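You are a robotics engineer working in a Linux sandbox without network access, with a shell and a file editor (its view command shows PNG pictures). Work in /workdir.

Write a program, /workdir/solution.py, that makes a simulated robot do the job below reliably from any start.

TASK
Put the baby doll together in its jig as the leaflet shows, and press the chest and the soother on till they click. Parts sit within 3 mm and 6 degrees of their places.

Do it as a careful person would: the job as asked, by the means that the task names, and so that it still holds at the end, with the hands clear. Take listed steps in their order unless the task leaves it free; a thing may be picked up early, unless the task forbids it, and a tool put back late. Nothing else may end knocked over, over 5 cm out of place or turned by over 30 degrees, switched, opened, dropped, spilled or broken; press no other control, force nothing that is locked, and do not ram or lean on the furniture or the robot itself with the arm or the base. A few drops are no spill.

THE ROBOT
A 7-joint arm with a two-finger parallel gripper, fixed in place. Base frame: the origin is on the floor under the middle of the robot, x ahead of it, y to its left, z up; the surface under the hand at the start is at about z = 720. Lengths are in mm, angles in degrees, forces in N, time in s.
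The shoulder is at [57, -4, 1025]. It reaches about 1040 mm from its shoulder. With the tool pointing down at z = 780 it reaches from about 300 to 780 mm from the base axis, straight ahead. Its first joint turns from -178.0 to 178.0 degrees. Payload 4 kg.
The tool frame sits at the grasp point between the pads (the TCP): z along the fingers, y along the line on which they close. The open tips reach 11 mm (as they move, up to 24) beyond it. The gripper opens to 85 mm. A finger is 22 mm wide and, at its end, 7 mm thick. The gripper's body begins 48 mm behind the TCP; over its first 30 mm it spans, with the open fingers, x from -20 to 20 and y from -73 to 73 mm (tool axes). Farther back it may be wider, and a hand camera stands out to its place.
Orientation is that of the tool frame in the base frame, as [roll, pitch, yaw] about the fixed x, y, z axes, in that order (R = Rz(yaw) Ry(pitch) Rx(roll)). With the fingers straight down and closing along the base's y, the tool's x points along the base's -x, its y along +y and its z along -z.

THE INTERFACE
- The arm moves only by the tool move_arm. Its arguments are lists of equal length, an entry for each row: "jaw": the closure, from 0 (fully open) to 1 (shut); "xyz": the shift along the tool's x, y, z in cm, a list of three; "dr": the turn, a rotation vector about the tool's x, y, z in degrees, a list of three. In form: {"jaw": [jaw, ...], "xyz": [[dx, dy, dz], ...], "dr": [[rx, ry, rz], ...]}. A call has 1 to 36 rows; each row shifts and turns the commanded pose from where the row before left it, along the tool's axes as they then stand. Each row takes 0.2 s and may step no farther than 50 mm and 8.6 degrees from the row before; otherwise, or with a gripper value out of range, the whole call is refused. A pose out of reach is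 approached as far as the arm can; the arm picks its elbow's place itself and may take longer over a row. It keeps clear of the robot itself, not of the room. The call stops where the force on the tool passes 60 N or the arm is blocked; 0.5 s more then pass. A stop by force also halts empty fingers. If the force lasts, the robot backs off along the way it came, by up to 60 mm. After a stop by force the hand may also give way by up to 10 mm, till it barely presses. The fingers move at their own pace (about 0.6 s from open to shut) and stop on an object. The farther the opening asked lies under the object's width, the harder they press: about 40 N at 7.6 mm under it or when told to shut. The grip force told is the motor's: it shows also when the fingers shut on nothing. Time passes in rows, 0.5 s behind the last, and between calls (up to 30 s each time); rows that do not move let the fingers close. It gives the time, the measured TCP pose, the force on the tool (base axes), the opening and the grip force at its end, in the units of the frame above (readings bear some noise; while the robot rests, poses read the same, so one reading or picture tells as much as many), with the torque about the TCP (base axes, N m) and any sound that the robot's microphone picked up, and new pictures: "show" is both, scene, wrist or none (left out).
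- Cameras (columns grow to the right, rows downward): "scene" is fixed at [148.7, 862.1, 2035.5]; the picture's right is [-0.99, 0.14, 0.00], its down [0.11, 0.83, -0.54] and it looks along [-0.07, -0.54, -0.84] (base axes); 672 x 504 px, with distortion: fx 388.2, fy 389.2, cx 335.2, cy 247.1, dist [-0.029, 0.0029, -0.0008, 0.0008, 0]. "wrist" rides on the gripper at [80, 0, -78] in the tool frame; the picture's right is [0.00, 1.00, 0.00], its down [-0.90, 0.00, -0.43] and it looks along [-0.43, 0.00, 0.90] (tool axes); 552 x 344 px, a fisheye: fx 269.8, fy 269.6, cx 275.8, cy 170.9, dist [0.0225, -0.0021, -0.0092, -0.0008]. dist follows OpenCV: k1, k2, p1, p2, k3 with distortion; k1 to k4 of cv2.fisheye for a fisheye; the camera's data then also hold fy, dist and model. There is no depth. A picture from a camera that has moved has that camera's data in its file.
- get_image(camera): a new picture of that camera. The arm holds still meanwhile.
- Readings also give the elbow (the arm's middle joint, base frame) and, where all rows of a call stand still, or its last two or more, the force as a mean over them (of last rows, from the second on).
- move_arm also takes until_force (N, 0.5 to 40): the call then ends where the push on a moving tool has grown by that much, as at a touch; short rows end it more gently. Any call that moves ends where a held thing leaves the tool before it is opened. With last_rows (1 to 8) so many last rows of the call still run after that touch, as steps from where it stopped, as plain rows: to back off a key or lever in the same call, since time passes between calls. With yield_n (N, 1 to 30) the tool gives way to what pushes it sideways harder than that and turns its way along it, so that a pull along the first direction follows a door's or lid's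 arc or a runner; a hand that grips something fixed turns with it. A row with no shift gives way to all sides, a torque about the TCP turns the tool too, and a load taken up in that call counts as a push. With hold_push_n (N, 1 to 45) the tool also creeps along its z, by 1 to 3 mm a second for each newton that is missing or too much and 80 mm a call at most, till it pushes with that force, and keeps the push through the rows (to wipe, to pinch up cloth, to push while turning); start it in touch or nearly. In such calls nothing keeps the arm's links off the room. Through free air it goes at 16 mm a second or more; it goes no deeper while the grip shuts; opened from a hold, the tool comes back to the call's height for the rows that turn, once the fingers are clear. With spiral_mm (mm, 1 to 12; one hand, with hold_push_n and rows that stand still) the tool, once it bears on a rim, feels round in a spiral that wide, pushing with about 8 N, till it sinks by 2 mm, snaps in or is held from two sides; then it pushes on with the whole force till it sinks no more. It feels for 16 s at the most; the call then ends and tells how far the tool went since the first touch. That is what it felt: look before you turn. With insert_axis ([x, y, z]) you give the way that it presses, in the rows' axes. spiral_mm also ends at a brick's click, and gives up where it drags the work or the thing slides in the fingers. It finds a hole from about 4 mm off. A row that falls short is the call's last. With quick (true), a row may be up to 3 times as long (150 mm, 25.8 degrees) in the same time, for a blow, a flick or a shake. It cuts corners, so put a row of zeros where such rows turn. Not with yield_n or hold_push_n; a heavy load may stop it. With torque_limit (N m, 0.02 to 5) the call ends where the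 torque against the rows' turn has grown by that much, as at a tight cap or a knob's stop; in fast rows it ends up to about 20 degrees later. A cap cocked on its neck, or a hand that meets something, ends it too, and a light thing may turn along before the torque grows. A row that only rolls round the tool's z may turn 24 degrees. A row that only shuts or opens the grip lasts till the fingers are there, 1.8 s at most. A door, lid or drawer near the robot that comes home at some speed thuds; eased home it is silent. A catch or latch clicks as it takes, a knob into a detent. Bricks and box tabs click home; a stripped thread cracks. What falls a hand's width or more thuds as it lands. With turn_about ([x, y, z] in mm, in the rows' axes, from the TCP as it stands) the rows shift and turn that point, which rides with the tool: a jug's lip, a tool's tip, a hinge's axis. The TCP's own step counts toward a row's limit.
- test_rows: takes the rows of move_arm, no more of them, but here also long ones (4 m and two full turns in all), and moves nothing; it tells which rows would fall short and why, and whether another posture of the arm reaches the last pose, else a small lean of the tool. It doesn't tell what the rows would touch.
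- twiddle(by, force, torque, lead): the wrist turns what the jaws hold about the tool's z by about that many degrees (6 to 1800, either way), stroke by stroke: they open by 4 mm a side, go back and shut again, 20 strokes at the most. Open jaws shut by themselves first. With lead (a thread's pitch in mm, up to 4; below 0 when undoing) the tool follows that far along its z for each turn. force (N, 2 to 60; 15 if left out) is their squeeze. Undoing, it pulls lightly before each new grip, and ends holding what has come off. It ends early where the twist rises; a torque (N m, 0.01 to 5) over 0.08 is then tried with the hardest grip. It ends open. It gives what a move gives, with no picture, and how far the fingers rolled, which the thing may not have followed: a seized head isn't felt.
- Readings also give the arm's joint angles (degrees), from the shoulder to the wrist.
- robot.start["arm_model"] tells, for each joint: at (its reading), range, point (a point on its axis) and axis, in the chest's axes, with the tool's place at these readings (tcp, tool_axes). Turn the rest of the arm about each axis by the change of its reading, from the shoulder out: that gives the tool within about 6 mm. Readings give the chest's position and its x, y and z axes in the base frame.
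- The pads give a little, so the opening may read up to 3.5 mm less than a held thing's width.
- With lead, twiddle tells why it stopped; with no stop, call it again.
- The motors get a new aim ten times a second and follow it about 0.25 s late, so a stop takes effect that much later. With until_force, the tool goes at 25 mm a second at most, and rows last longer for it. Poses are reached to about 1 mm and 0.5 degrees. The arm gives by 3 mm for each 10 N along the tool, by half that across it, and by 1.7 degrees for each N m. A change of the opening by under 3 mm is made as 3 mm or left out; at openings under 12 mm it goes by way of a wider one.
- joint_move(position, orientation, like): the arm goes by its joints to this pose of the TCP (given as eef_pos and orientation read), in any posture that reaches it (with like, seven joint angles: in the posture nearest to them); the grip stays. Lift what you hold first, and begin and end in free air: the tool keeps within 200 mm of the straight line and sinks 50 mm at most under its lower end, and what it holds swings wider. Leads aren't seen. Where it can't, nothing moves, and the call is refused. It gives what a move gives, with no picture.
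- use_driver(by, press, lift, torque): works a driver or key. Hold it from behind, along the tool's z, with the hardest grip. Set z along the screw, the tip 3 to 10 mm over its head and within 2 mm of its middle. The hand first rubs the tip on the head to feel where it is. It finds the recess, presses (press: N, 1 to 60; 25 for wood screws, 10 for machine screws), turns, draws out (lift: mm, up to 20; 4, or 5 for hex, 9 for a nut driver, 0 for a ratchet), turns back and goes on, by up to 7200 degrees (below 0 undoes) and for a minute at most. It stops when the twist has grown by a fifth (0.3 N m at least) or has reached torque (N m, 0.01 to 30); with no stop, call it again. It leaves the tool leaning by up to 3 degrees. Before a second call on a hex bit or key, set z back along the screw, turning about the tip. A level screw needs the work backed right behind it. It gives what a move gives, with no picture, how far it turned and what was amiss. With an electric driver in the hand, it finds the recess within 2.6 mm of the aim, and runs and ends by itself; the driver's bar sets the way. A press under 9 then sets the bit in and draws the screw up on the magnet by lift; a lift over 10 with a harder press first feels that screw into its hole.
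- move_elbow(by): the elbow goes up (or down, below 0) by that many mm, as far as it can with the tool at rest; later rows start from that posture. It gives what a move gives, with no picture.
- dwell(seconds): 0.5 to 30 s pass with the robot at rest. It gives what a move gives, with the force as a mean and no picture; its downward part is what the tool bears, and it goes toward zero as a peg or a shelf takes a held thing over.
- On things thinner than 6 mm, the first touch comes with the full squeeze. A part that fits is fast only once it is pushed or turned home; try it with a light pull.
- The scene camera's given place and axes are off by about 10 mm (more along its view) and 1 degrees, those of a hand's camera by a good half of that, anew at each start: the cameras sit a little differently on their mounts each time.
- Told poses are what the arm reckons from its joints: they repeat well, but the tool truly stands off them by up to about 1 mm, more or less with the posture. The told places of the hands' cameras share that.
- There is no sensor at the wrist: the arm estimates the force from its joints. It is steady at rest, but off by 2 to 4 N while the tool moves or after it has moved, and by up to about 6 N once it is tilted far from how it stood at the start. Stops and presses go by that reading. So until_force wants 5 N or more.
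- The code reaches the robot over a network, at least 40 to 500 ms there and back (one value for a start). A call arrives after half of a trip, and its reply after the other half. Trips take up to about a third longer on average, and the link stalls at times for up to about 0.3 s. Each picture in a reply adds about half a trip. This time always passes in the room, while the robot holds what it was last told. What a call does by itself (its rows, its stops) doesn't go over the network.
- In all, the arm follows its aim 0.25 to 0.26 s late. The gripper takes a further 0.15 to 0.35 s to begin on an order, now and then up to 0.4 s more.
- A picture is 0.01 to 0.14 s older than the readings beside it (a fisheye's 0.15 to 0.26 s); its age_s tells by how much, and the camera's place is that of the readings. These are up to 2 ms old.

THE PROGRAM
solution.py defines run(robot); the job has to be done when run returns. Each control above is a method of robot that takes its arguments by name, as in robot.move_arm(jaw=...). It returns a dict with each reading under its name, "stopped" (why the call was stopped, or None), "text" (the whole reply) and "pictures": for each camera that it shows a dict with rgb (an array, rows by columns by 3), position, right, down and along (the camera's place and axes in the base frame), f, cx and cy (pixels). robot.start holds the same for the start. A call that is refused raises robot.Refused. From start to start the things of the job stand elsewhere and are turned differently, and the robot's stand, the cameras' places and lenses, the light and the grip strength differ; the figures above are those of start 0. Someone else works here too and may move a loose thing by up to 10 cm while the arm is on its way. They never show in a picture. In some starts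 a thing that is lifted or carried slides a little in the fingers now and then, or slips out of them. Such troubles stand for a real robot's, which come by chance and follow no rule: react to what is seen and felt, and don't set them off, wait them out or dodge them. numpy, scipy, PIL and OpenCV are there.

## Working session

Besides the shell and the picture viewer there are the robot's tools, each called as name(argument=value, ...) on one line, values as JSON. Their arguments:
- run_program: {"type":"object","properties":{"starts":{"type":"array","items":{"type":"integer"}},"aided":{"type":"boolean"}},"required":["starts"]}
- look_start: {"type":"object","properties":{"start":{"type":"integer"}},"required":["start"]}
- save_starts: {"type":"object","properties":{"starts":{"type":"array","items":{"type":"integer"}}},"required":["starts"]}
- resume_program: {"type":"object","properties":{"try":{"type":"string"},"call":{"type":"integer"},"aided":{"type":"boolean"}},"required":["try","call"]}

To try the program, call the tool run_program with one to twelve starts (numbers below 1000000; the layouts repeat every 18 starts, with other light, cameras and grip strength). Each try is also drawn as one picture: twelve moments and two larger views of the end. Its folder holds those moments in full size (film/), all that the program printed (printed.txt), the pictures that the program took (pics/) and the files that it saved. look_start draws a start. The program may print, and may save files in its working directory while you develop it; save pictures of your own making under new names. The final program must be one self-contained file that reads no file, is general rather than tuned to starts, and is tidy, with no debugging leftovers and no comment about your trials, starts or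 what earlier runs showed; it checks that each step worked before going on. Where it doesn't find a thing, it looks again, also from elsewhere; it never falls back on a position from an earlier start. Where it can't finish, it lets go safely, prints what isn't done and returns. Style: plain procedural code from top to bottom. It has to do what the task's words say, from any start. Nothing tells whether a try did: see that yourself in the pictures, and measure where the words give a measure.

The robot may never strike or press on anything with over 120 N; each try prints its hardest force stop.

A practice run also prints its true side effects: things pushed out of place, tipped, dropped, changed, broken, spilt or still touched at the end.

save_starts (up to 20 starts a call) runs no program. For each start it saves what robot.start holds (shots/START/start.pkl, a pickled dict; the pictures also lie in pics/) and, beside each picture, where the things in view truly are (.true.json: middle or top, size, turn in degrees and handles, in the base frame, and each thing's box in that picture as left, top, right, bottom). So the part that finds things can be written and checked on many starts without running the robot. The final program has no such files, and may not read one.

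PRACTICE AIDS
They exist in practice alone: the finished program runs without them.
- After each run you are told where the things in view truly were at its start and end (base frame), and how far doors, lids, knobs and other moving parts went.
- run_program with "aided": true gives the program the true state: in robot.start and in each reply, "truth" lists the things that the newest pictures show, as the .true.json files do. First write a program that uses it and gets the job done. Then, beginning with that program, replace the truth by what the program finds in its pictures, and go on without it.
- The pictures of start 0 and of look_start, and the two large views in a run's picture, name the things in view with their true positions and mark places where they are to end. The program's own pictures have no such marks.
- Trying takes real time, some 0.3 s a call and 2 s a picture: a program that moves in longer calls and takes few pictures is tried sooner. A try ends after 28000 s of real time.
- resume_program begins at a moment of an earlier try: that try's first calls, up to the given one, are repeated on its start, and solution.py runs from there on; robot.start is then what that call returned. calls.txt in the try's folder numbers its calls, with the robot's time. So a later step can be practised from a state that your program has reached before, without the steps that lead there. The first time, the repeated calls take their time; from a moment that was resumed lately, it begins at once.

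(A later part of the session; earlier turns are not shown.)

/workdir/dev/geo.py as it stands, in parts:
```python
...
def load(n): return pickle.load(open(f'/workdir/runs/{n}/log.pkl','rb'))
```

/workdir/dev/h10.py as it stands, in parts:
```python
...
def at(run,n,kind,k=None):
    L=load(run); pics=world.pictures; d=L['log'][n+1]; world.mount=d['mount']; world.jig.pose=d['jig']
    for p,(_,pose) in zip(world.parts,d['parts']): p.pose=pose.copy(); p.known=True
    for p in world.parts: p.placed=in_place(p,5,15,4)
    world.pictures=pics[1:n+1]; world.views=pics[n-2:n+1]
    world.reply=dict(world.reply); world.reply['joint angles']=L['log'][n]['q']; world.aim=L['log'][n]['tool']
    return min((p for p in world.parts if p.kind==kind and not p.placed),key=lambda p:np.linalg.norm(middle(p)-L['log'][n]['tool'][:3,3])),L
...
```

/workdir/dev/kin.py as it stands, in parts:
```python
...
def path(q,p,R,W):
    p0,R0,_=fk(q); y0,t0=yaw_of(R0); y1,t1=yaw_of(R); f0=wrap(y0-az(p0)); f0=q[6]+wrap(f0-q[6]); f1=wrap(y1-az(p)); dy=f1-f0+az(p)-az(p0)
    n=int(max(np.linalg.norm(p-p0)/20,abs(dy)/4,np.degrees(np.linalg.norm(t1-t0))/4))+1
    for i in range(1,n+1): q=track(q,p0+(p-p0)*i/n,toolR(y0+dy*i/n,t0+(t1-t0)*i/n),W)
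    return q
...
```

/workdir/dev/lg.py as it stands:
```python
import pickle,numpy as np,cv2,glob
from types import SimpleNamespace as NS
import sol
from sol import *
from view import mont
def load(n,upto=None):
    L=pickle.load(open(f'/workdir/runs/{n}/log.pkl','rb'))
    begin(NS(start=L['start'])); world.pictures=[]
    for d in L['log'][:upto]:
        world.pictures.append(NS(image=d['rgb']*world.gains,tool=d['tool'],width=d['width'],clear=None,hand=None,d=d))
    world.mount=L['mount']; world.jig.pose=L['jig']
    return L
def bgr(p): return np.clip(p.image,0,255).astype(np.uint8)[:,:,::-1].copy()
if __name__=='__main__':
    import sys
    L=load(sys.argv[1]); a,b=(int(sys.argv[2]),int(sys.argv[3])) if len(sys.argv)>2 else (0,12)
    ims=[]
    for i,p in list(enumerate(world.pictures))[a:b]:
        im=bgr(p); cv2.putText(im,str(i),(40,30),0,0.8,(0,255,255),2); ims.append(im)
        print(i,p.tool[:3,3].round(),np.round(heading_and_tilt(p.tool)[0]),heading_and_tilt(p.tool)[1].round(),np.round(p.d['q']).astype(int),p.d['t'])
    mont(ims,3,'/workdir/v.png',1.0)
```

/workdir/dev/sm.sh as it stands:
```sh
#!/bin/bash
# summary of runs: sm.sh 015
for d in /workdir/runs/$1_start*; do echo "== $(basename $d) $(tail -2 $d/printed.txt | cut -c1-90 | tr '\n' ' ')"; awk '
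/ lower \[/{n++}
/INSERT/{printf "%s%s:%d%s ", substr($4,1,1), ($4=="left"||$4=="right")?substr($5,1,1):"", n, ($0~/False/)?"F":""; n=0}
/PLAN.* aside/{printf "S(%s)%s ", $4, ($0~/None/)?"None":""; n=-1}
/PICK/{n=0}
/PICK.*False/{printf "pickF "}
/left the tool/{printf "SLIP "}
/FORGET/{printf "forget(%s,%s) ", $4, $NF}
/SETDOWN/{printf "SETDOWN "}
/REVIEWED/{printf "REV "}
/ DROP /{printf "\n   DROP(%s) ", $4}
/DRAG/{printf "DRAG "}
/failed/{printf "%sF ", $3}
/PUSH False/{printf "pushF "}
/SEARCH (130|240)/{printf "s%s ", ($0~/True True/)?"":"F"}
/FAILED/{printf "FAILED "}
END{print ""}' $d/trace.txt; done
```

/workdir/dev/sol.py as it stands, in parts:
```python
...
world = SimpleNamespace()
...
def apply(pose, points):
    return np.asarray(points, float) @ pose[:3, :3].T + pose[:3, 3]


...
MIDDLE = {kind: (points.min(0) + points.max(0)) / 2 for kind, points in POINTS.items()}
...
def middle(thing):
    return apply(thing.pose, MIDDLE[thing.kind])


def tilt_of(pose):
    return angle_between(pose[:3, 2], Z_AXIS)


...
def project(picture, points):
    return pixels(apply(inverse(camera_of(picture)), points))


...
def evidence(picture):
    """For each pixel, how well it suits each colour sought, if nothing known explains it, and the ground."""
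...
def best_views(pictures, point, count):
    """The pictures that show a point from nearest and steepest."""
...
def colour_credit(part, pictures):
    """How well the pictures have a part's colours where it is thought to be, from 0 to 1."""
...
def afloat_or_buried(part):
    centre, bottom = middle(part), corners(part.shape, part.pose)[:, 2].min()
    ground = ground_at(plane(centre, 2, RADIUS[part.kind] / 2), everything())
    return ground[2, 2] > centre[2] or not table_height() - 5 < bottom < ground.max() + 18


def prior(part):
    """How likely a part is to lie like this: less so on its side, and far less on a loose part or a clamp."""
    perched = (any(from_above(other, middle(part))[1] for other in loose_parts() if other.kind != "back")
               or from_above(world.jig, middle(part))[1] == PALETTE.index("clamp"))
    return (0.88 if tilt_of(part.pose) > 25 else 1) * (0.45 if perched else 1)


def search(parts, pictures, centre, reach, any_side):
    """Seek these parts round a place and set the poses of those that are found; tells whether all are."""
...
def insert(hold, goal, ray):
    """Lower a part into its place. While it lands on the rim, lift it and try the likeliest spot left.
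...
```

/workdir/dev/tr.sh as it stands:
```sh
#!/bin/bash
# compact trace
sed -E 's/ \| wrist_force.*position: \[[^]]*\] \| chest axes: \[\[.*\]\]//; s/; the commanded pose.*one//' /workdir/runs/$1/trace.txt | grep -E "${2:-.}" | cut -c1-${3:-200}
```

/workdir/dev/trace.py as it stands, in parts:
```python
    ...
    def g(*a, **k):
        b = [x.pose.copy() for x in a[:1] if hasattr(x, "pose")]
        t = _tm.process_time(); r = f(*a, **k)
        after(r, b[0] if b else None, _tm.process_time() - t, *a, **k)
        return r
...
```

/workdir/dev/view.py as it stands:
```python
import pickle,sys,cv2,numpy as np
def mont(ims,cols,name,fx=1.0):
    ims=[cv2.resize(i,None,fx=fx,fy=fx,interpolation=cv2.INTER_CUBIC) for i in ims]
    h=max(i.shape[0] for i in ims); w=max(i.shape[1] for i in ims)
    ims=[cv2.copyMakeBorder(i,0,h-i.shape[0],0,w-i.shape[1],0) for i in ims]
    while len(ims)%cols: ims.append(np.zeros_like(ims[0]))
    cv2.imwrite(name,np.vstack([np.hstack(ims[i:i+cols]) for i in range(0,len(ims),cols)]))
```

run_program(starts=[21,25,29,112,113,114,115,116,117,32,35,20], aided=true)

```text
start 21: the program ran to its end; ended at 2789 s after 872 calls; force stops 0; side effects: none; picture: runs/022_start21/film.png
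truly, at the start (base frame, mm): doll back middle [599.0, 335.0, 732.0], turned 69.0 degrees; right doll leg middle [498.0, -146.0, 736.0], turned -70.0 degrees; right doll arm middle [636.0, 233.0, 729.0], turned 100.0 degrees; left doll leg middle [638.0, -221.0, 736.0], turned -86.0 degrees; left doll arm middle [732.0, 285.0, 729.0], turned 106.0 degrees; doll head middle [465.0, 146.0, 750.0], turned -159.0 degrees; steel weight middle [823.0, -225.0, 733.0], turned -76.0 degrees; steel weight middle [692.0, -111.0, 733.0], turned 174.0 degrees; voice drum middle [765.0, -38.0, 733.0], turned 78.0 degrees; doll chest middle [523.0, 20.0, 728.0], turned 1.0 degrees; soother middle [731.0, -88.0, 728.0], turned -172.0 degrees; leaflet middle [910.0, 67.0, 853.0], turned -90.0 degrees; parts holder middle [738.0, -195.0, 726.0], turned -90.0 degrees
truly, at the end (base frame, mm): doll back middle [659.0, 43.0, 745.0], turned -90.0 degrees; right doll leg middle [638.0, -31.0, 752.0], turned -90.0 degrees; right doll arm middle [611.0, 79.0, 748.0], turned -89.0 degrees; left doll leg middle [678.0, -32.0, 752.0], turned -90.0 degrees; left doll arm middle [707.0, 79.0, 748.0], turned -93.0 degrees; doll head middle [659.0, 111.0, 756.0], turned -90.0 degrees; doll chest middle [659.0, 43.0, 760.0], turned -90.0 degrees; soother middle [686.0, 95.0, 734.0], turned 47.0 degrees; leaflet middle [913.0, 67.0, 853.0], turned -90.0 degrees; parts holder middle [738.0, -195.0, 726.0], turned -90.0 degrees
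Not done: not in place: soother.
cpu 948 sim 2788.8 pics 312

start 25: the program ran to its end; ended at 1987 s after 784 calls; force stops 0; side effects: none; picture: runs/022_start25/film.png
truly, at the start (base frame, mm): doll back middle [388.0, 96.0, 732.0], turned -72.0 degrees; right doll leg middle [472.0, -137.0, 736.0], turned -130.0 degrees; right doll arm middle [496.0, 109.0, 729.0], turned -71.0 degrees; left doll leg middle [651.0, -182.0, 736.0], turned -117.0 degrees; left doll arm middle [677.0, 247.0, 729.0], turned -69.0 degrees; doll head middle [577.0, 262.0, 750.0], turned 6.0 degrees; steel weight middle [606.0, -22.0, 738.0], turned -94.0 degrees; steel weight middle [697.0, -293.0, 733.0], turned 135.0 degrees; voice drum middle [794.0, -332.0, 733.0], turned 59.0 degrees; doll chest middle [742.0, 399.0, 728.0], turned 64.0 degrees; soother middle [582.0, -161.0, 728.0], turned -54.0 degrees; headboard middle [648.0, -345.0, 773.0], turned -90.0 degrees; footboard middle [648.0, -395.0, 773.0], turned -90.0 degrees; spindle middle [618.0, -445.0, 767.0], turned -90.0 degrees; spindle middle [618.0, -491.0, 767.0], turned -90.0 degrees; spindle middle [678.0, -445.0, 767.0], turned -90.0 degrees
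truly, at the end (base frame, mm): doll back middle [658.0, 43.0, 745.0], turned -91.0 degrees; right doll leg middle [639.0, -32.0, 752.0], turned -89.0 degrees; right doll arm middle [611.0, 79.0, 748.0], turned -89.0 degrees; left doll leg middle [678.0, -32.0, 752.0], turned -90.0 degrees; left doll arm middle [707.0, 79.0, 748.0], turned -91.0 degrees; doll head middle [659.0, 111.0, 756.0], turned -90.0 degrees; doll chest middle [658.0, 43.0, 760.0], turned -91.0 degrees; leaflet middle [882.0, 87.0, 853.0], turned -91.0 degrees; parts holder middle [738.0, -195.0, 726.0], turned -90.0 degrees
truly, parts that move: brown carton right wall turns from 90 (shut) to 0 (open) degrees: 2 at the start, 2 to 2 on the way, 2 at the end; brown carton right top flap turns from 90 (shut) to 0 (open) degrees: -0 at the start, -0 to -0 on the way, -0 at the end; brown carton right bottom flap turns from 90 (shut) to 0 (open) degrees: -0 at the start, -0 to -0 on the way, -0 at the end
Not done: not in place: soother.
cpu 223 sim 1987.3 pics 278

start 29: the program ran to its end; ended at 2425 s after 911 calls; force stops 0; side effects: none; picture: runs/022_start29/film.png
truly, at the start (base frame, mm): doll back middle [414.0, 201.0, 732.0], turned -121.0 degrees; right doll leg middle [449.0, -68.0, 736.0], turned -30.0 degrees; right doll arm middle [512.0, 37.0, 729.0], turned 171.0 degrees; left doll leg middle [619.0, -183.0, 736.0], turned -108.0 degrees; left doll arm middle [769.0, 154.0, 729.0], turned -21.0 degrees; doll head middle [562.0, 372.0, 750.0], turned -117.0 degrees; steel weight middle [774.0, 5.0, 733.0], turned 13.0 degrees; steel weight middle [841.0, -171.0, 733.0], turned -139.0 degrees; voice drum middle [687.0, -78.0, 733.0], turned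 3.0 degrees; doll chest middle [656.0, 278.0, 728.0], turned 95.0 degrees; soother middle [877.0, -114.0, 728.0], turned -129.0 degrees; headboard middle [648.0, -295.0, 773.0], turned -90.0 degrees; spindle middle [618.0, -395.0, 767.0], turned -90.0 degrees; footboard middle [648.0, -345.0, 773.0], turned -90.0 degrees; spindle middle [618.0, -441.0, 767.0], turned -90.0 degrees; spindle middle [678.0, -395.0, 767.0], turned -90.0 degrees
truly, at the end (base frame, mm): doll back middle [658.0, 92.0, 745.0], turned -90.0 degrees; right doll leg middle [639.0, 18.0, 752.0], turned -90.0 degrees; right doll arm middle [610.0, 129.0, 748.0], turned -90.0 degrees; left doll leg middle [678.0, 17.0, 752.0], turned -90.0 degrees; left doll arm middle [706.0, 129.0, 748.0], turned -91.0 degrees; doll head middle [659.0, 160.0, 756.0], turned -90.0 degrees; doll chest middle [658.0, 92.0, 760.0], turned -90.0 degrees; soother middle [686.0, 135.0, 734.0], turned 125.0 degrees; leaflet middle [941.0, 159.0, 853.0], turned -87.0 degrees
truly, parts that move: brown carton right wall turns from 90 (shut) to 0 (open) degrees: 2 at the start, 2 to 2 on the way, 2 at the end; brown carton back bottom flap turns from 90 (shut) to 0 (open) degrees: 0 at the start, 0 to 0 on the way, 0 at the end; brown carton right bottom flap turns from 90 (shut) to 0 (open) degrees: -0 at the start, -0 to -0 on the way, -0 at the end
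Not done: not in place: soother.
cpu 404 sim 2424.7 pics 322

start 112: the program ran to its end; ended at 2029 s after 786 calls; force stops 0; side effects: none; picture: runs/022_start112/film.png
truly, at the start (base frame, mm): doll back middle [478.0, 47.0, 732.0], turned 140.0 degrees; right doll leg middle [519.0, -173.0, 736.0], turned -155.0 degrees; right doll arm middle [620.0, 261.0, 729.0], turned -175.0 degrees; left doll leg middle [632.0, -185.0, 736.0], turned -97.0 degrees; left doll arm middle [511.0, 296.0, 729.0], turned -152.0 degrees; doll head middle [723.0, 321.0, 750.0], turned 177.0 degrees; steel weight middle [635.0, -295.0, 733.0], turned -132.0 degrees; steel weight middle [728.0, -145.0, 745.0], turned 171.0 degrees; voice drum middle [698.0, -206.0, 733.0], turned -176.0 degrees; doll chest middle [496.0, 181.0, 728.0], turned -43.0 degrees; soother middle [518.0, -27.0, 728.0], turned 172.0 degrees
truly, at the end (base frame, mm): doll back middle [658.0, 42.0, 745.0], turned -90.0 degrees; right doll leg middle [639.0, -32.0, 752.0], turned -89.0 degrees; right doll arm middle [609.0, 79.0, 748.0], turned -89.0 degrees; left doll leg middle [678.0, -32.0, 752.0], turned -89.0 degrees; left doll arm middle [706.0, 79.0, 748.0], turned -91.0 degrees; doll head middle [657.0, 110.0, 756.0], turned -90.0 degrees; doll chest middle [658.0, 42.0, 760.0], turned -90.0 degrees; leaflet middle [925.0, 58.0, 853.0], turned -89.0 degrees; parts holder middle [743.0, -218.0, 726.0], turned -69.0 degrees
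Not done: not in place: soother.
cpu 252 sim 2028.6 pics 266

start 113: the simulator could not run this start; take another

start 114: the program did not end by itself; ended at 564 s after 247 calls; force stops 0; side effects: none; picture: runs/022_start114/film.png
truly, at the start (base frame, mm): doll back middle [563.0, 486.0, 732.0], turned 44.0 degrees; right doll leg middle [494.0, -65.0, 736.0], turned -52.0 degrees; right doll arm middle [778.0, 294.0, 729.0], turned -150.0 degrees; left doll leg middle [637.0, -76.0, 736.0], turned -110.0 degrees; left doll arm middle [533.0, 244.0, 729.0], turned 157.0 degrees; doll head middle [408.0, 320.0, 750.0], turned 30.0 degrees; steel weight middle [676.0, 217.0, 745.0], turned 133.0 degrees; steel weight middle [781.0, 215.0, 733.0], turned 69.0 degrees; voice drum middle [573.0, -100.0, 733.0], turned 13.0 degrees; doll chest middle [696.0, 394.0, 728.0], turned 17.0 degrees; soother middle [657.0, 14.0, 728.0], turned 133.0 degrees
truly, at the end (base frame, mm): doll back middle [658.0, 193.0, 745.0], turned -90.0 degrees; right doll leg middle [494.0, -65.0, 736.0], turned -52.0 degrees; right doll arm middle [778.0, 294.0, 729.0], turned -150.0 degrees; left doll leg middle [637.0, -76.0, 736.0], turned -110.0 degrees; left doll arm middle [533.0, 244.0, 729.0], turned 157.0 degrees; doll head middle [408.0, 320.0, 750.0], turned 30.0 degrees; voice drum middle [573.0, -100.0, 733.0], turned 13.0 degrees; doll chest middle [696.0, 394.0, 728.0], turned 17.0 degrees; red tape gun middle [652.0, 804.0, 749.0], turned 10.0 degrees

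start 115: the simulator could not run this start; take another

start 116: the simulator could not run this start; take another

start 117: the program ran to its end; ended at 2101 s after 761 calls; force stops 0; side effects: none; picture: runs/022_start117/film.png
truly, at the start (base frame, mm): doll back middle [532.0, 381.0, 732.0], turned 34.0 degrees; right doll leg middle [457.0, -170.0, 736.0], turned 16.0 degrees; right doll arm middle [741.0, 324.0, 729.0], turned 85.0 degrees; left doll leg middle [615.0, -142.0, 736.0], turned -64.0 degrees; left doll arm middle [550.0, 64.0, 729.0], turned 114.0 degrees; doll head middle [502.0, -24.0, 750.0], turned -10.0 degrees; steel weight middle [478.0, 65.0, 733.0], turned 104.0 degrees; voice drum middle [780.0, 85.0, 733.0], turned 126.0 degrees; doll chest middle [405.0, 173.0, 728.0], turned 31.0 degrees; soother middle [589.0, 6.0, 734.0], turned 93.0 degrees
truly, at the end (base frame, mm): doll back middle [658.0, 93.0, 745.0], turned -91.0 degrees; right doll leg middle [640.0, 18.0, 752.0], turned -87.0 degrees; right doll arm middle [612.0, 129.0, 748.0], turned -88.0 degrees; left doll leg middle [677.0, 18.0, 752.0], turned -90.0 degrees; left doll arm middle [707.0, 129.0, 748.0], turned -92.0 degrees; doll head middle [659.0, 161.0, 756.0], turned -90.0 degrees; doll chest middle [658.0, 93.0, 760.0], turned -91.0 degrees; soother middle [685.0, 139.0, 734.0], turned 11.0 degrees; leaflet middle [929.0, 61.0, 853.0], turned -90.0 degrees
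truly, parts that move: brown carton right bottom flap turns from 90 (shut) to 0 (open) degrees: -0 at the start, -0 to -0 on the way, -0 at the end
Not done: not in place: soother.
cpu 250 sim 2100.7 pics 265

start 32: the program ran to its end; ended at 1245 s after 432 calls; force stops 0; side effects: none; picture: runs/022_start32/film.png
truly, at the start (base frame, mm): doll back middle [561.0, 430.0, 732.0], turned 79.0 degrees; right doll leg middle [580.0, -75.0, 736.0], turned 121.0 degrees; right doll arm middle [511.0, 152.0, 729.0], turned -125.0 degrees; left doll leg middle [699.0, -31.0, 736.0], turned -98.0 degrees; left doll arm middle [562.0, 304.0, 729.0], turned -38.0 degrees; doll head middle [659.0, 385.0, 750.0], turned 96.0 degrees; steel weight middle [852.0, -138.0, 728.0], turned 90.0 degrees; steel weight middle [530.0, 64.0, 733.0], turned -148.0 degrees; voice drum middle [757.0, -75.0, 733.0], turned -126.0 degrees; doll chest middle [869.0, 434.0, 728.0], turned -100.0 degrees; soother middle [758.0, 183.0, 734.0], turned 18.0 degrees; spindle middle [668.0, -295.0, 767.0], turned -90.0 degrees; spindle middle [668.0, -341.0, 767.0], turned -90.0 degrees; footboard middle [698.0, -245.0, 773.0], turned -90.0 degrees; headboard middle [698.0, -195.0, 773.0], turned -90.0 degrees; spindle middle [728.0, -295.0, 767.0], turned -90.0 degrees
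truly, at the end (base frame, mm): doll back middle [708.0, 192.0, 745.0], turned -90.0 degrees; right doll leg middle [580.0, -75.0, 736.0], turned 121.0 degrees; right doll arm middle [511.0, 152.0, 729.0], turned -125.0 degrees; left doll leg middle [699.0, -31.0, 736.0], turned -98.0 degrees; left doll arm middle [562.0, 304.0, 729.0], turned -38.0 degrees; doll head middle [659.0, 385.0, 750.0], turned 96.0 degrees; steel weight middle [655.0, 223.0, 747.0], turned 14.0 degrees; steel weight middle [720.0, 177.0, 749.0], turned 50.0 degrees; voice drum middle [757.0, -75.0, 733.0], turned -126.0 degrees; doll chest middle [869.0, 434.0, 728.0], turned -100.0 degrees; soother middle [482.0, 251.0, 728.0], turned 18.0 degrees; leaflet middle [972.0, 88.0, 853.0], turned -93.0 degrees
Not done: not in place: weight, drum, right leg, left leg, right arm, left arm, head, chest, soother.
cpu 180 sim 1244.4 pics 162

start 35: the program ran to its end; ended at 2333 s after 898 calls; force stops 0; side effects: none; picture: runs/022_start35/film.png
truly, at the start (base frame, mm): doll back middle [741.0, -160.0, 732.0], turned 131.0 degrees; right doll leg middle [429.0, -238.0, 736.0], turned -41.0 degrees; right doll arm middle [910.0, -215.0, 729.0], turned 127.0 degrees; left doll leg middle [383.0, -509.0, 736.0], turned -165.0 degrees; left doll arm middle [762.0, -304.0, 729.0], turned -69.0 degrees; doll head middle [670.0, 16.0, 750.0], turned 104.0 degrees; steel weight middle [305.0, -399.0, 733.0], turned 60.0 degrees; steel weight middle [646.0, -323.0, 745.0], turned 168.0 degrees; voice drum middle [429.0, -332.0, 733.0], turned 76.0 degrees; doll chest middle [607.0, -87.0, 728.0], turned -176.0 degrees; soother middle [372.0, -367.0, 728.0],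 turned 28.0 degrees; headboard middle [320.0, -596.0, 773.0], turned -135.0 degrees; footboard middle [285.0, -631.0, 773.0], turned -135.0 degrees; spindle middle [228.0, -646.0, 767.0], turned -135.0 degrees; spindle middle [196.0, -678.0, 767.0], turned -135.0 degrees; peg holder middle [270.0, -646.0, 728.0], turned -135.0 degrees
truly, at the end (base frame, mm): doll back middle [602.0, -329.0, 745.0], turned -135.0 degrees; right doll leg middle [535.0, -368.0, 752.0], turned -135.0 degrees; right doll arm middle [593.0, -270.0, 748.0], turned -134.0 degrees; left doll leg middle [563.0, -396.0, 751.0], turned -135.0 degrees; left doll arm middle [661.0, -337.0, 748.0], turned -135.0 degrees; doll head middle [650.0, -281.0, 756.0], turned -135.0 degrees; doll chest middle [602.0, -329.0, 760.0], turned -135.0 degrees; leaflet middle [808.0, -503.0, 853.0], turned -133.0 degrees; parts holder middle [490.0, -554.0, 726.0], turned -135.0 degrees
Not done: not in place: soother.
cpu 268 sim 2333.3 pics 275

start 20: the program ran to its end; ended at 2504 s after 904 calls; force stops 0; side effects: none; picture: runs/022_start20/film.png
truly, at the start (base frame, mm): doll back middle [516.0, 255.0, 732.0], turned 81.0 degrees; right doll leg middle [468.0, 149.0, 736.0], turned 80.0 degrees; right doll arm middle [395.0, 335.0, 729.0], turned -59.0 degrees; left doll leg middle [572.0, -16.0, 736.0], turned -92.0 degrees; left doll arm middle [629.0, 431.0, 729.0], turned -80.0 degrees; doll head middle [818.0, 430.0, 750.0], turned -46.0 degrees; steel weight middle [831.0, -122.0, 733.0], turned -79.0 degrees; voice drum middle [471.0, -15.0, 733.0], turned -107.0 degrees; doll chest middle [719.0, 482.0, 728.0], turned 80.0 degrees; soother middle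 [600.0, 101.0, 734.0], turned -135.0 degrees; spindle middle [618.0, -295.0, 767.0], turned -90.0 degrees; spindle middle [618.0, -341.0, 767.0], turned -90.0 degrees; footboard middle [648.0, -245.0, 773.0], turned -90.0 degrees; headboard middle [648.0, -195.0, 773.0], turned -90.0 degrees; spindle middle [678.0, -295.0, 767.0], turned -90.0 degrees; spindle middle [678.0, -341.0, 767.0], turned -90.0 degrees
truly, at the end (base frame, mm): doll back middle [658.0, 193.0, 745.0], turned -90.0 degrees; right doll leg middle [638.0, 118.0, 752.0], turned -91.0 degrees; right doll arm middle [610.0, 229.0, 748.0], turned -89.0 degrees; left doll leg middle [677.0, 118.0, 751.0], turned -90.0 degrees; left doll arm middle [707.0, 229.0, 748.0], turned -92.0 degrees; doll head middle [658.0, 260.0, 756.0], turned -89.0 degrees; doll chest middle [658.0, 193.0, 760.0], turned -90.0 degrees; leaflet middle [916.0, 123.0, 853.0], turned -85.0 degrees; parts holder middle [738.0, -45.0, 726.0], turned -90.0 degrees
Not done: not in place: soother.
cpu 266 sim 2504.4 pics 319
```

```bash
cd /workdir; dev/sm.sh 022 2>&1 | cut -c1-420; tail -5 runs/022_start114/printed.txt; tail -3 runs/022_start114/trace.txt; ls runs/022_start114; free -m
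```

```text
== 022_start112 Not done: not in place: soother. cpu 252 sim 2028.6 pics 266 
b:1 
   DROP(weight) forget(weight,transfer) s s REV s S(weight) pickF s s REV w:5 s S(weight) 
   DROP(weight) forget(weight,transfer) s REV s S(weight) s S(weight) w:2 
   DROP(drum) forget(drum,transfer) s s REV s S(drum) s d:1 rl:1 ll:1 ra:1 la:1 h:1 c:1 
   DROP(soother) forget(soother,transfer) sF forget(soother,examine) sF REV sF forget(soother,examine) sF FAILED 
== 022_start113 
b:1 
   DROP(weight) forget(weight,transfer) s s REV s S(weight) w:1 
   DROP(weight) forget(weight,transfer) s REV s S(weight) w:1 
   DROP(drum) forget(drum,transfer) s REV 
== 022_start114 
s S(weight) b:1 
   DROP(weight) forget(weight,transfer) s s REV s S(weight) w:1 
   DROP(weight) forget(weight,transfer) sF forget(weight,examine) s sF forget(weight,examine) sF 
== 022_start115 
b:1 
   DROP(weight) forget(weight,transfer) s s REV s S(weight) s S(weight) w:9F w:9F SETDOWN forget(weight,transfer) s REV w:1 
   DROP(weight) forget(weight,transfer) s REV s S(weight) 
== 022_start116 
S(weight) b:1 
   DROP(weight) forget(weight,transfer) s s s REV s S(weight) s S(weight) SLIP CARRYF forget(weight,transfer) s s REV w:1 
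   DROP(weight) forget(weight,transfer) s s REV s s s s 
== 022_start117 Not done: not in place: soother. cpu 250 sim 2100.7 pics 265 
b:1 
   DROP(weight) forget(weight,transfer) s REV s S(weight) pickF s REV s S(weight) w:1 
   DROP(weight) forget(weight,transfer) sF forget(weight,examine) s s REV s s S(weight) w:1 
   DROP(drum) forget(drum,transfer) s REV d:1 rl:1 ll:1 ra:1 la:4F la:4F h:1 c:1 
   DROP(soother) forget(soother,transfer) sF forget(soother,examine) s sF forget(soother,examine) sF REV sF forget(soother,examine) sF FAILED 
== 022_start20 Not done: not in place: soother. cpu 266 sim 2504.4 pics 319 
b:1 
   DROP(weight) forget(weight,transfer) s s REV s S(weight) s S(weight) SLIP CARRYF forget(weight,transfer) sF forget(weight,examine) s s REV s S(weight) w:1 
   DROP(weight) forget(weight,transfer) s REV s S(weight) SLIP CARRYF forget(weight,transfer) s REV s S(weight) SLIP CARRYF forget(weight,transfer) s REV w:2 
   DROP(drum) forget(drum,transfer) s REV d:3 S(soother) rl:1 ll:1 ra:1 la:1 S(head) h:1 c:1 
   DROP(soother) forget(soother,transfer) sF forget(soother,examine) sF REV sF forget(soother,examine) sF FAILED 
== 022_start21 Not done: not in place: soother. cpu 948 sim 2788.8 pics 312 
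b:1 
   DROP(weight) forget(weight,transfer) s s REV s S(weight) pickF s REV s S(weight) s S(weight) w:1 
   DROP(weight) forget(weight,transfer) s REV s S(weight) pickF REV s S(weight) w:1 
   DROP(drum) forget(drum,transfer) s REV s S(drum) s S(drum) d:1 rl:1 ll:1 ra:1 la:1 h:1 c:1 
   DROP(soother) forget(soother,transfer) s REV S(soother)None DRAG REV S(soother)None DRAG REV S(soother)None DRAG REV S(soother)None DRAG REV S(soother)None DRAG REV S(soother)None DRAG REV S(soother)None DRAG REV S(soother)None DRAG REV S(soother)None DRAG REV S(soother)None DRAG REV S(soother)None DRAG REV S(soother)None DRAG REV S(soother)None DRAG REV s S(soother)None DRAG REV s S(soother)None DRAG REV FAILED 
== 022_start25 Not done: not in place: soother. cpu 223 sim 1987.3 pics 278 
b:1 
   DROP(weight) forget(weight,transfer) s REV s S(weight) s S(weight) pickF sF forget(right,examine) s REV s S(weight) w:1 
   DROP(weight) forget(weight,transfer) s REV w:1 
   DROP(drum) forget(drum,transfer) s s REV s S(drum) s d:1 rl:1 ll:1 ra:1 la:1 h:1 SLIP CARRYF forget(chest,transfer) s REV SLIP CARRYF forget(chest,transfer) s REV c:1 
   DROP(soother) forget(soother,transfer) sF forget(soother,examine) sF REV sF forget(soother,examine) sF FAILED 
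== 022_start29 Not done: not in place: soother. cpu 404 sim 2424.7 pics 322 
b:1 pickF s s REV SLIP 
   DROP(weight) forget(weight,transfer) s s REV s S(weight) SLIP CARRYF forget(weight,transfer) s s REV s S(weight) w:3 
   DROP(weight) forget(weight,transfer) s s REV s S(weight) s w:2 s S(drum) pickF s REV s S(drum) 
   DROP(drum) forget(drum,transfer) s s REV s S(drum) s S(drum) d:1 rl:1 ll:1 ra:1 la:1 h:1 c:1 
   DROP(soother) forget(soother,transfer) s REV S(soother)None DRAG REV S(soother)None DRAG REV S(soother)None DRAG REV sF forget(soother,examine) sF FAILED 
== 022_start32 Not done: not in place: weight, drum, right leg, left leg, right arm, left arm, head, ches cpu 180 sim 1244.4 pics 162 
S(soother) SLIP CARRYF forget(back,transfer) s s REV s b:1 
   DROP(weight) forget(weight,transfer) s s REV s S(weight) s S(weight) w:2 s S(weight) 
   DROP(weight) forget(weight,transfer) sF forget(weight,examine) sF REV sF forget(weight,examine) sF FAILED 
== 022_start35 Not done: not in place: soother. cpu 268 sim 2333.3 pics 275 
s S(weight) b:1 
   DROP(weight) forget(weight,transfer) s REV s S(weight) s S(weight) w:1 
   DROP(weight) forget(weight,transfer) s REV s S(weight) s S(weight) w:9F w:9F SETDOWN forget(weight,transfer) s s REV w:2 
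   DROP(drum) forget(drum,transfer) s REV s S(drum) s d:1 rl:1 ll:1 S(right) ra:1 la:1 h:1 c:1 
   DROP(soother) forget(soother,transfer) sF forget(soother,examine) sF REV sF forget(soother,examine) sF FAILED 
[527 p81] SEARCH 130 True False 2s weight False t0 ERR [6.7, 1.6, -1.4] yaw  truetilt 90
[527 p81] FORGET weight examine
[538 p84] SEARCH 240 True False 4s weight False t0 ERR [6.7, 1.6, -1.4] yaw  truetilt 90
calls.txt
film
film.png
pics
printed.txt
solution.py
trace.txt
               total        used        free      shared  buff/cache   available
Mem:            3984         361        3455          13         411        3622
Swap:              0           0           0
```

```bash
cd /workdir; dev/tr.sh 022_start32 "." 200 | grep -v " fit " | awk '/DROP/{n++} n>=2' | head -24; ls runs/022_start114/pics | tail -12;  dev/tr.sh 022_start114 "." 200 | awk '/DROP/{n++} n>=2' | head -24
```

```text
[862 p105] DROP weight (5, 45) [663.0, 187.0, 784.0]
[871 p105] FORGET weight transfer
[888 p108] SEARCH 130 True False 1s weight False t14 ERR [7.8, -36.2, 36.7] yaw  truetilt 90
[888 p108] FORGET weight examine
[902 p111] SEARCH 240 True False 4s weight False t14 ERR [7.8, -36.2, 36.7] yaw  truetilt 90
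[938 p117] SEARCH 480 False False 42s weight False t14 
[938 p117] SEARCH 480 True False 6s weight False t14 
[1001 p124] SEARCH 480 False False 3s weight False t14 ERR [7.8, -36.2, 36.7] yaw  truetilt 90
[1001 p124] SEARCH 480 True False 8s weight False t14 ERR [7.8, -36.2, 36.7] yaw  truetilt 90
[1001 p124] EXAM weight False  at [663.0, 187.0, 784.0] tilt 14
[1027 p126]   ends 0 [0.32, 0.29]
[1027 p126] EXAM drum True level at [756.0, -75.0, 732.0] tilt 0
[1038 p128] EXAM right leg True level at [579.0, -76.0, 734.0] tilt 0
[1048 p130] EXAM left leg True level at [698.0, -31.0, 734.0] tilt 0
[1059 p132] EXAM right arm True level at [510.0, 151.0, 728.0] tilt 0
[1069 p134] EXAM left arm True level at [562.0, 303.0, 728.0] tilt 0
[1079 p136] EXAM head True level at [659.0, 385.0, 749.0] tilt 0
[1093 p138] EXAM chest True level at [869.0, 433.0, 728.0] tilt 0
[1107 p140] EXAM soother True level at [480.0, 251.0, 727.0] tilt 0
[1116 p142] REVIEWED weight
[1130 p145] SEARCH 130 True False 2s weight False t14 ERR [7.8, -36.2, 36.7] yaw  truetilt 90
[1130 p145] FORGET weight examine
[1145 p148] SEARCH 240 True False 4s weight False t14 ERR [7.8, -36.2, 36.7] yaw  truetilt 90
[1175 p154] SEARCH 480 False False 2s weight False t14 ERR [7.8, -36.2, 36.7] yaw  truetilt 90
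276_wrist.json
276_wrist.png
278_wrist.json
278_wrist.png
280_wrist.json
280_wrist.png
282_wrist.json
282_wrist.png
285_wrist.json
285_wrist.png
287_wrist.json
287_wrist.png
[479 p72] DROP weight (5, 45) [613.0, 188.0, 786.0]
[485 p72] FORGET weight transfer
[500 p75] SEARCH 130 True False 1s weight False t14 ERR [22.9, -28.3, 38.8] yaw  truetilt 90
[500 p75] FORGET weight examine
[510 p78] SEARCH 240 True True 4s weight True t0 ERR [6.1, 1.1, -5.7] yaw  truetilt 90
[522 p80]   fit refit weight 2 sc 0.29 mv [0.6, 0.5, 4.3] [0.0, -0.0, -0.0] ERR [6.7, 1.6, -1.4] yaw  truetilt 90
[527 p81] SEARCH 130 True False 2s weight False t0 ERR [6.7, 1.6, -1.4] yaw  truetilt 90
[527 p81] FORGET weight examine
[538 p84] SEARCH 240 True False 4s weight False t0 ERR [6.7, 1.6, -1.4] yaw  truetilt 90
```

```bash
cd /workdir; python3 - <<'E'
import sys; sys.path.insert(0,'dev')
import cv2,glob,pickle,numpy as np
from view import mont
ims=[]
L=pickle.load(open('runs/022_start32/log.pkl','rb'))['log']
for k in (106,107,108): ims.append(L[k]['rgb'][:,:,::-1].copy())
fs=sorted(glob.glob('runs/022_start114/pics/*wrist.png'))
print(len(fs))
for k in (79,80,81): ims.append(cv2.imread(fs[k]))
for r in ('21','29','117'):
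    L=pickle.load(open(f'runs/022_start{r}/log.pkl','rb'))['log']
    ks=[k for k,d in enumerate(L) if d['width']<20 or 1]
    import re
    t=[l for l in open(f'runs/022_start{r}/trace.txt') if 'DROP soother' in l][0]; k=int(re.search(r'p(\d+)',t).group(1))
    ims.append(L[k+1]['rgb'][:,:,::-1].copy())
    ims.append(L[k+2]['rgb'][:,:,::-1].copy())
mont(ims,3,'v.png',1.0)
E
```

```text
91
```

View /workdir/v.png

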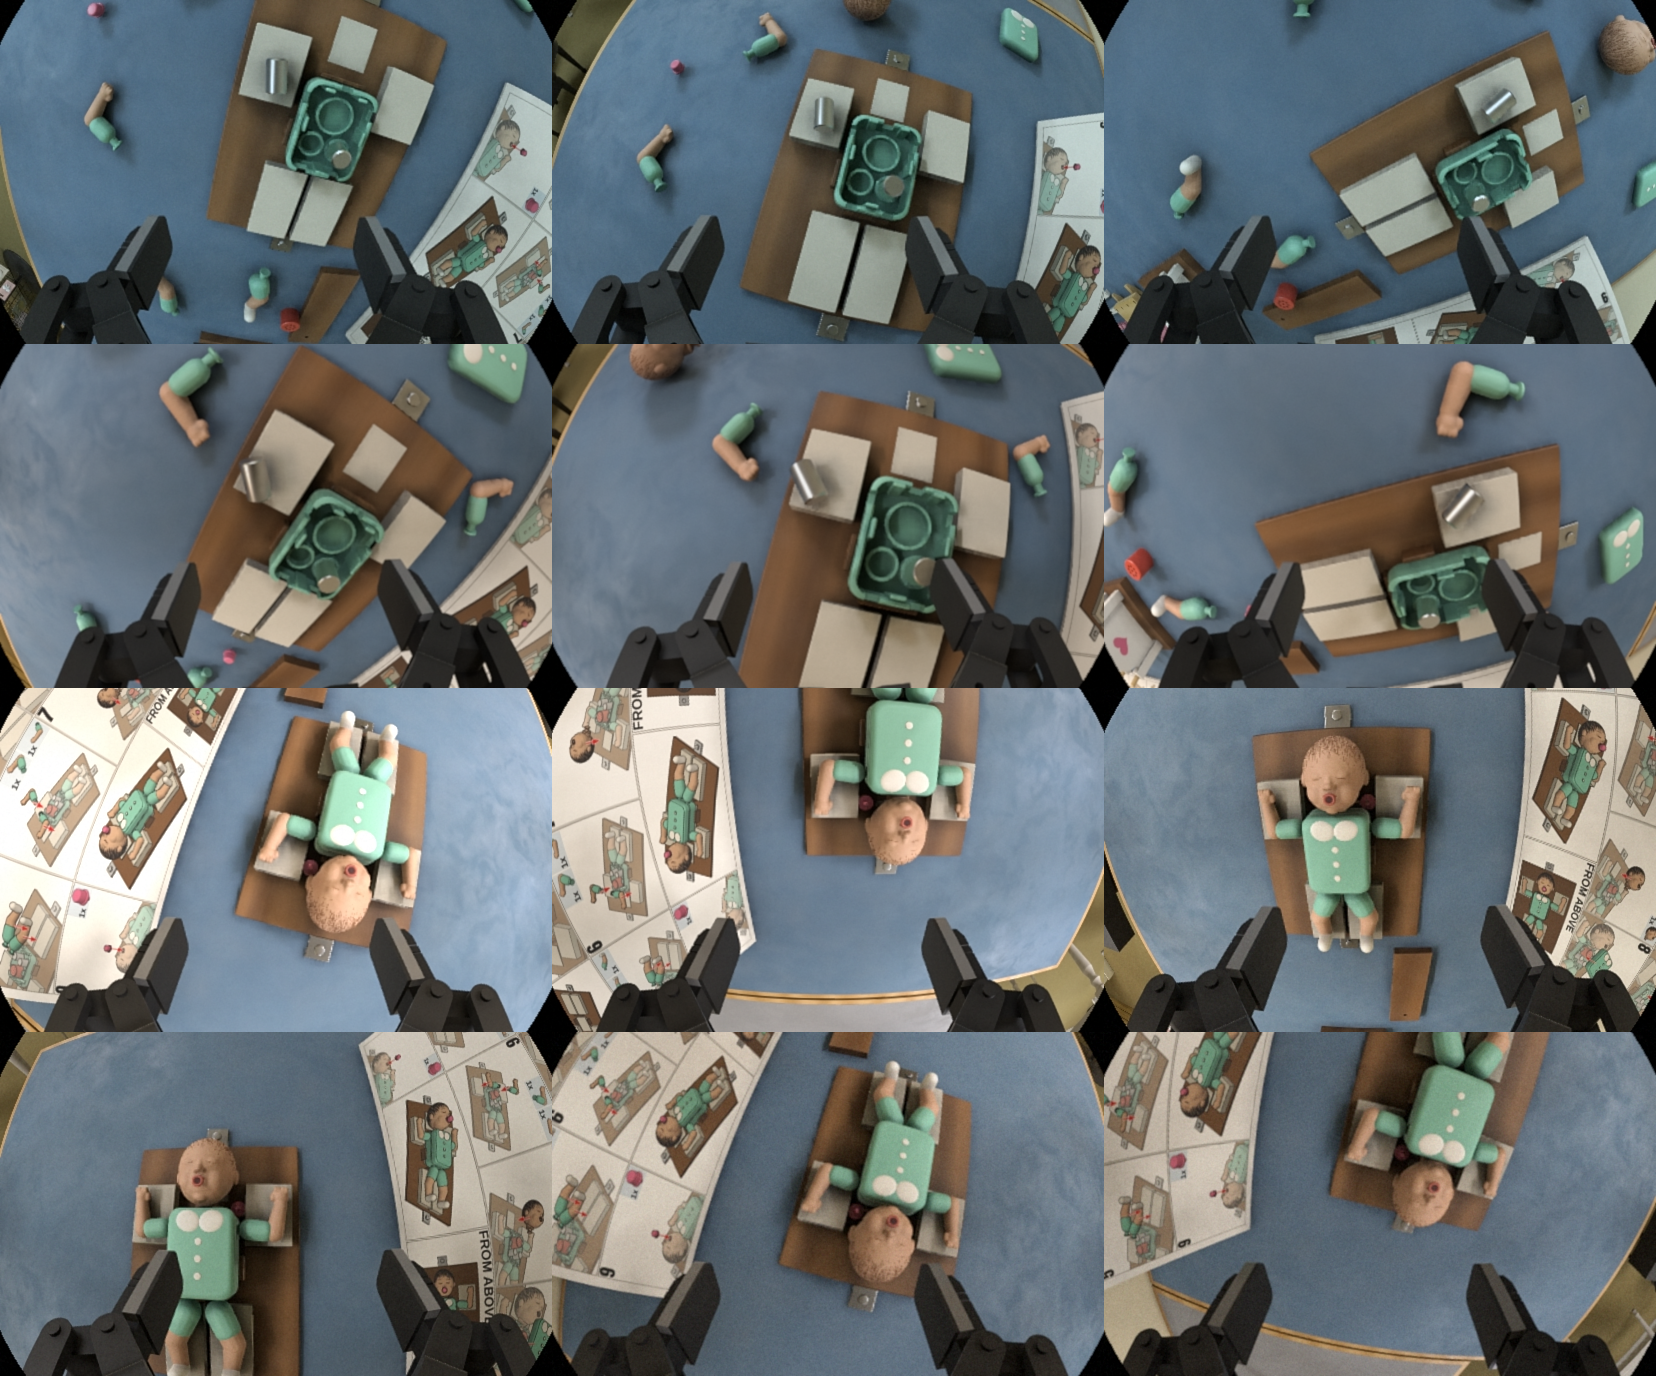

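```bash
cd /workdir/dev; cat > h18.py <<'E'
from h10 import *
np.set_printoptions(suppress=True,linewidth=200)
def probe(run,n,kind,verbose=True,reach=130):
    p,L=at(run,n,kind); p=[q for q in world.parts if q.kind==kind and not q.placed][0]
    tr=min((t for t in L['log'][n]['truth'] if kind in t['name']),key=lambda t:np.linalg.norm(middle(p)-t['centre'])+1e3*(t['tilt']<30))
    print(run,n,tr['centre'],tr['tilt'],tr['yaw'])
    J=sol.judge; rows=[]
    def judge(g,pics):
        b=middle(g); r=J(g,pics); v=best_views(pics,middle(g),4)
        rows.append((round(r,2),round(colour_credit(g,v),2),prior(g),afloat_or_buried(g),(b-tr['centre']).round(),(middle(g)-tr['centre']).round(),round(tilt_of(g.pose)))); return r
    C=sol.candidates
    def cands(*a):
        for s,pose in C(*a):
            if verbose: print('  cand',a[1],round(s,2),(apply(pose,MIDDLE[kind])-tr['centre']).round())
            yield s,pose
    sol.judge,sol.candidates=judge,cands
    ok=search([p],world.views,middle(p),reach,True)
    sol.judge,sol.candidates=J,C
    if verbose:
        for r in rows: print('  ',*r)
    print('  ->',ok,(middle(p)-tr['centre']).round(),round(tilt_of(p.pose)))
    return p,tr
if __name__=='__main__':
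    p,tr=probe('022_start32',108,'weight')
    ims=[]
    for v in world.views:
        e=evidence(v); u=project(v,np.array(tr['centre'],float)).astype(int)
        c=lambda im: cv2.resize(im[max(u[1]-45,0):u[1]+45,u[0]-45:u[0]+45],(400,400),interpolation=cv2.INTER_NEAREST)
        ims+=[c(bgr(v)),c(cv2.cvtColor(np.uint8(e[...,4]*255),cv2.COLOR_GRAY2BGR)),c(cv2.cvtColor(np.uint8(e[...,6]*255),cv2.COLOR_GRAY2BGR))]
    mont(ims,3,'/workdir/v.png',1.0)
E
python3 h18.py
```

```text
022_start32 108 [655.0, 223.0, 747.0] 90 14.0
  cand (0, 0, 0) 0.54 [ 63. -45.   3.]
  cand (0, 0, 0) 0.52 [-81.  78.   3.]
  cand (0, 0, 0) 0.46 [-78.  63.   3.]
  cand (0, 0, 0) 0.45 [ 44.  78. -15.]
  cand (0, 0, 0) 0.44 [-63.  51.  33.]
  cand (0, 0, 0) 0.43 [  9.  -2. -15.]
  cand (0, 90, 0) 0.63 [  8.  -0. -14.]
  cand (0, 90, 0) 0.63 [  8.  -0. -14.]
  cand (0, 90, 0) 0.53 [-76.  75.  -2.]
  cand (0, 90, 0) 0.53 [-76.  75.  -2.]
  cand (0, 90, 0) 0.51 [-7. -2. -2.]
  cand (0, 90, 0) 0.51 [-7. -2. -2.]
   0.17 0.56 0.45 False [-81.  78.   3.] [-78.  78.   2.] 0
   0.06 0.38 1 False [-78.  63.   3.] [-77.  60.   3.] 0
   0.25 0.61 0.396 False [-76.  75.  -2.] [-79.  79.   1.] 91
   0.22 0.57 0.396 False [-76.  75.  -2.] [-72.  74.  -2.] 92
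   0.32 0.97 0.88 False [-7. -2. -2.] [-9. -4.  2.] 88
   0.34 0.96 0.88 False [-7. -2. -2.] [-8. -3. -1.] 88
  -> False [  8. -36.  37.] 14
```

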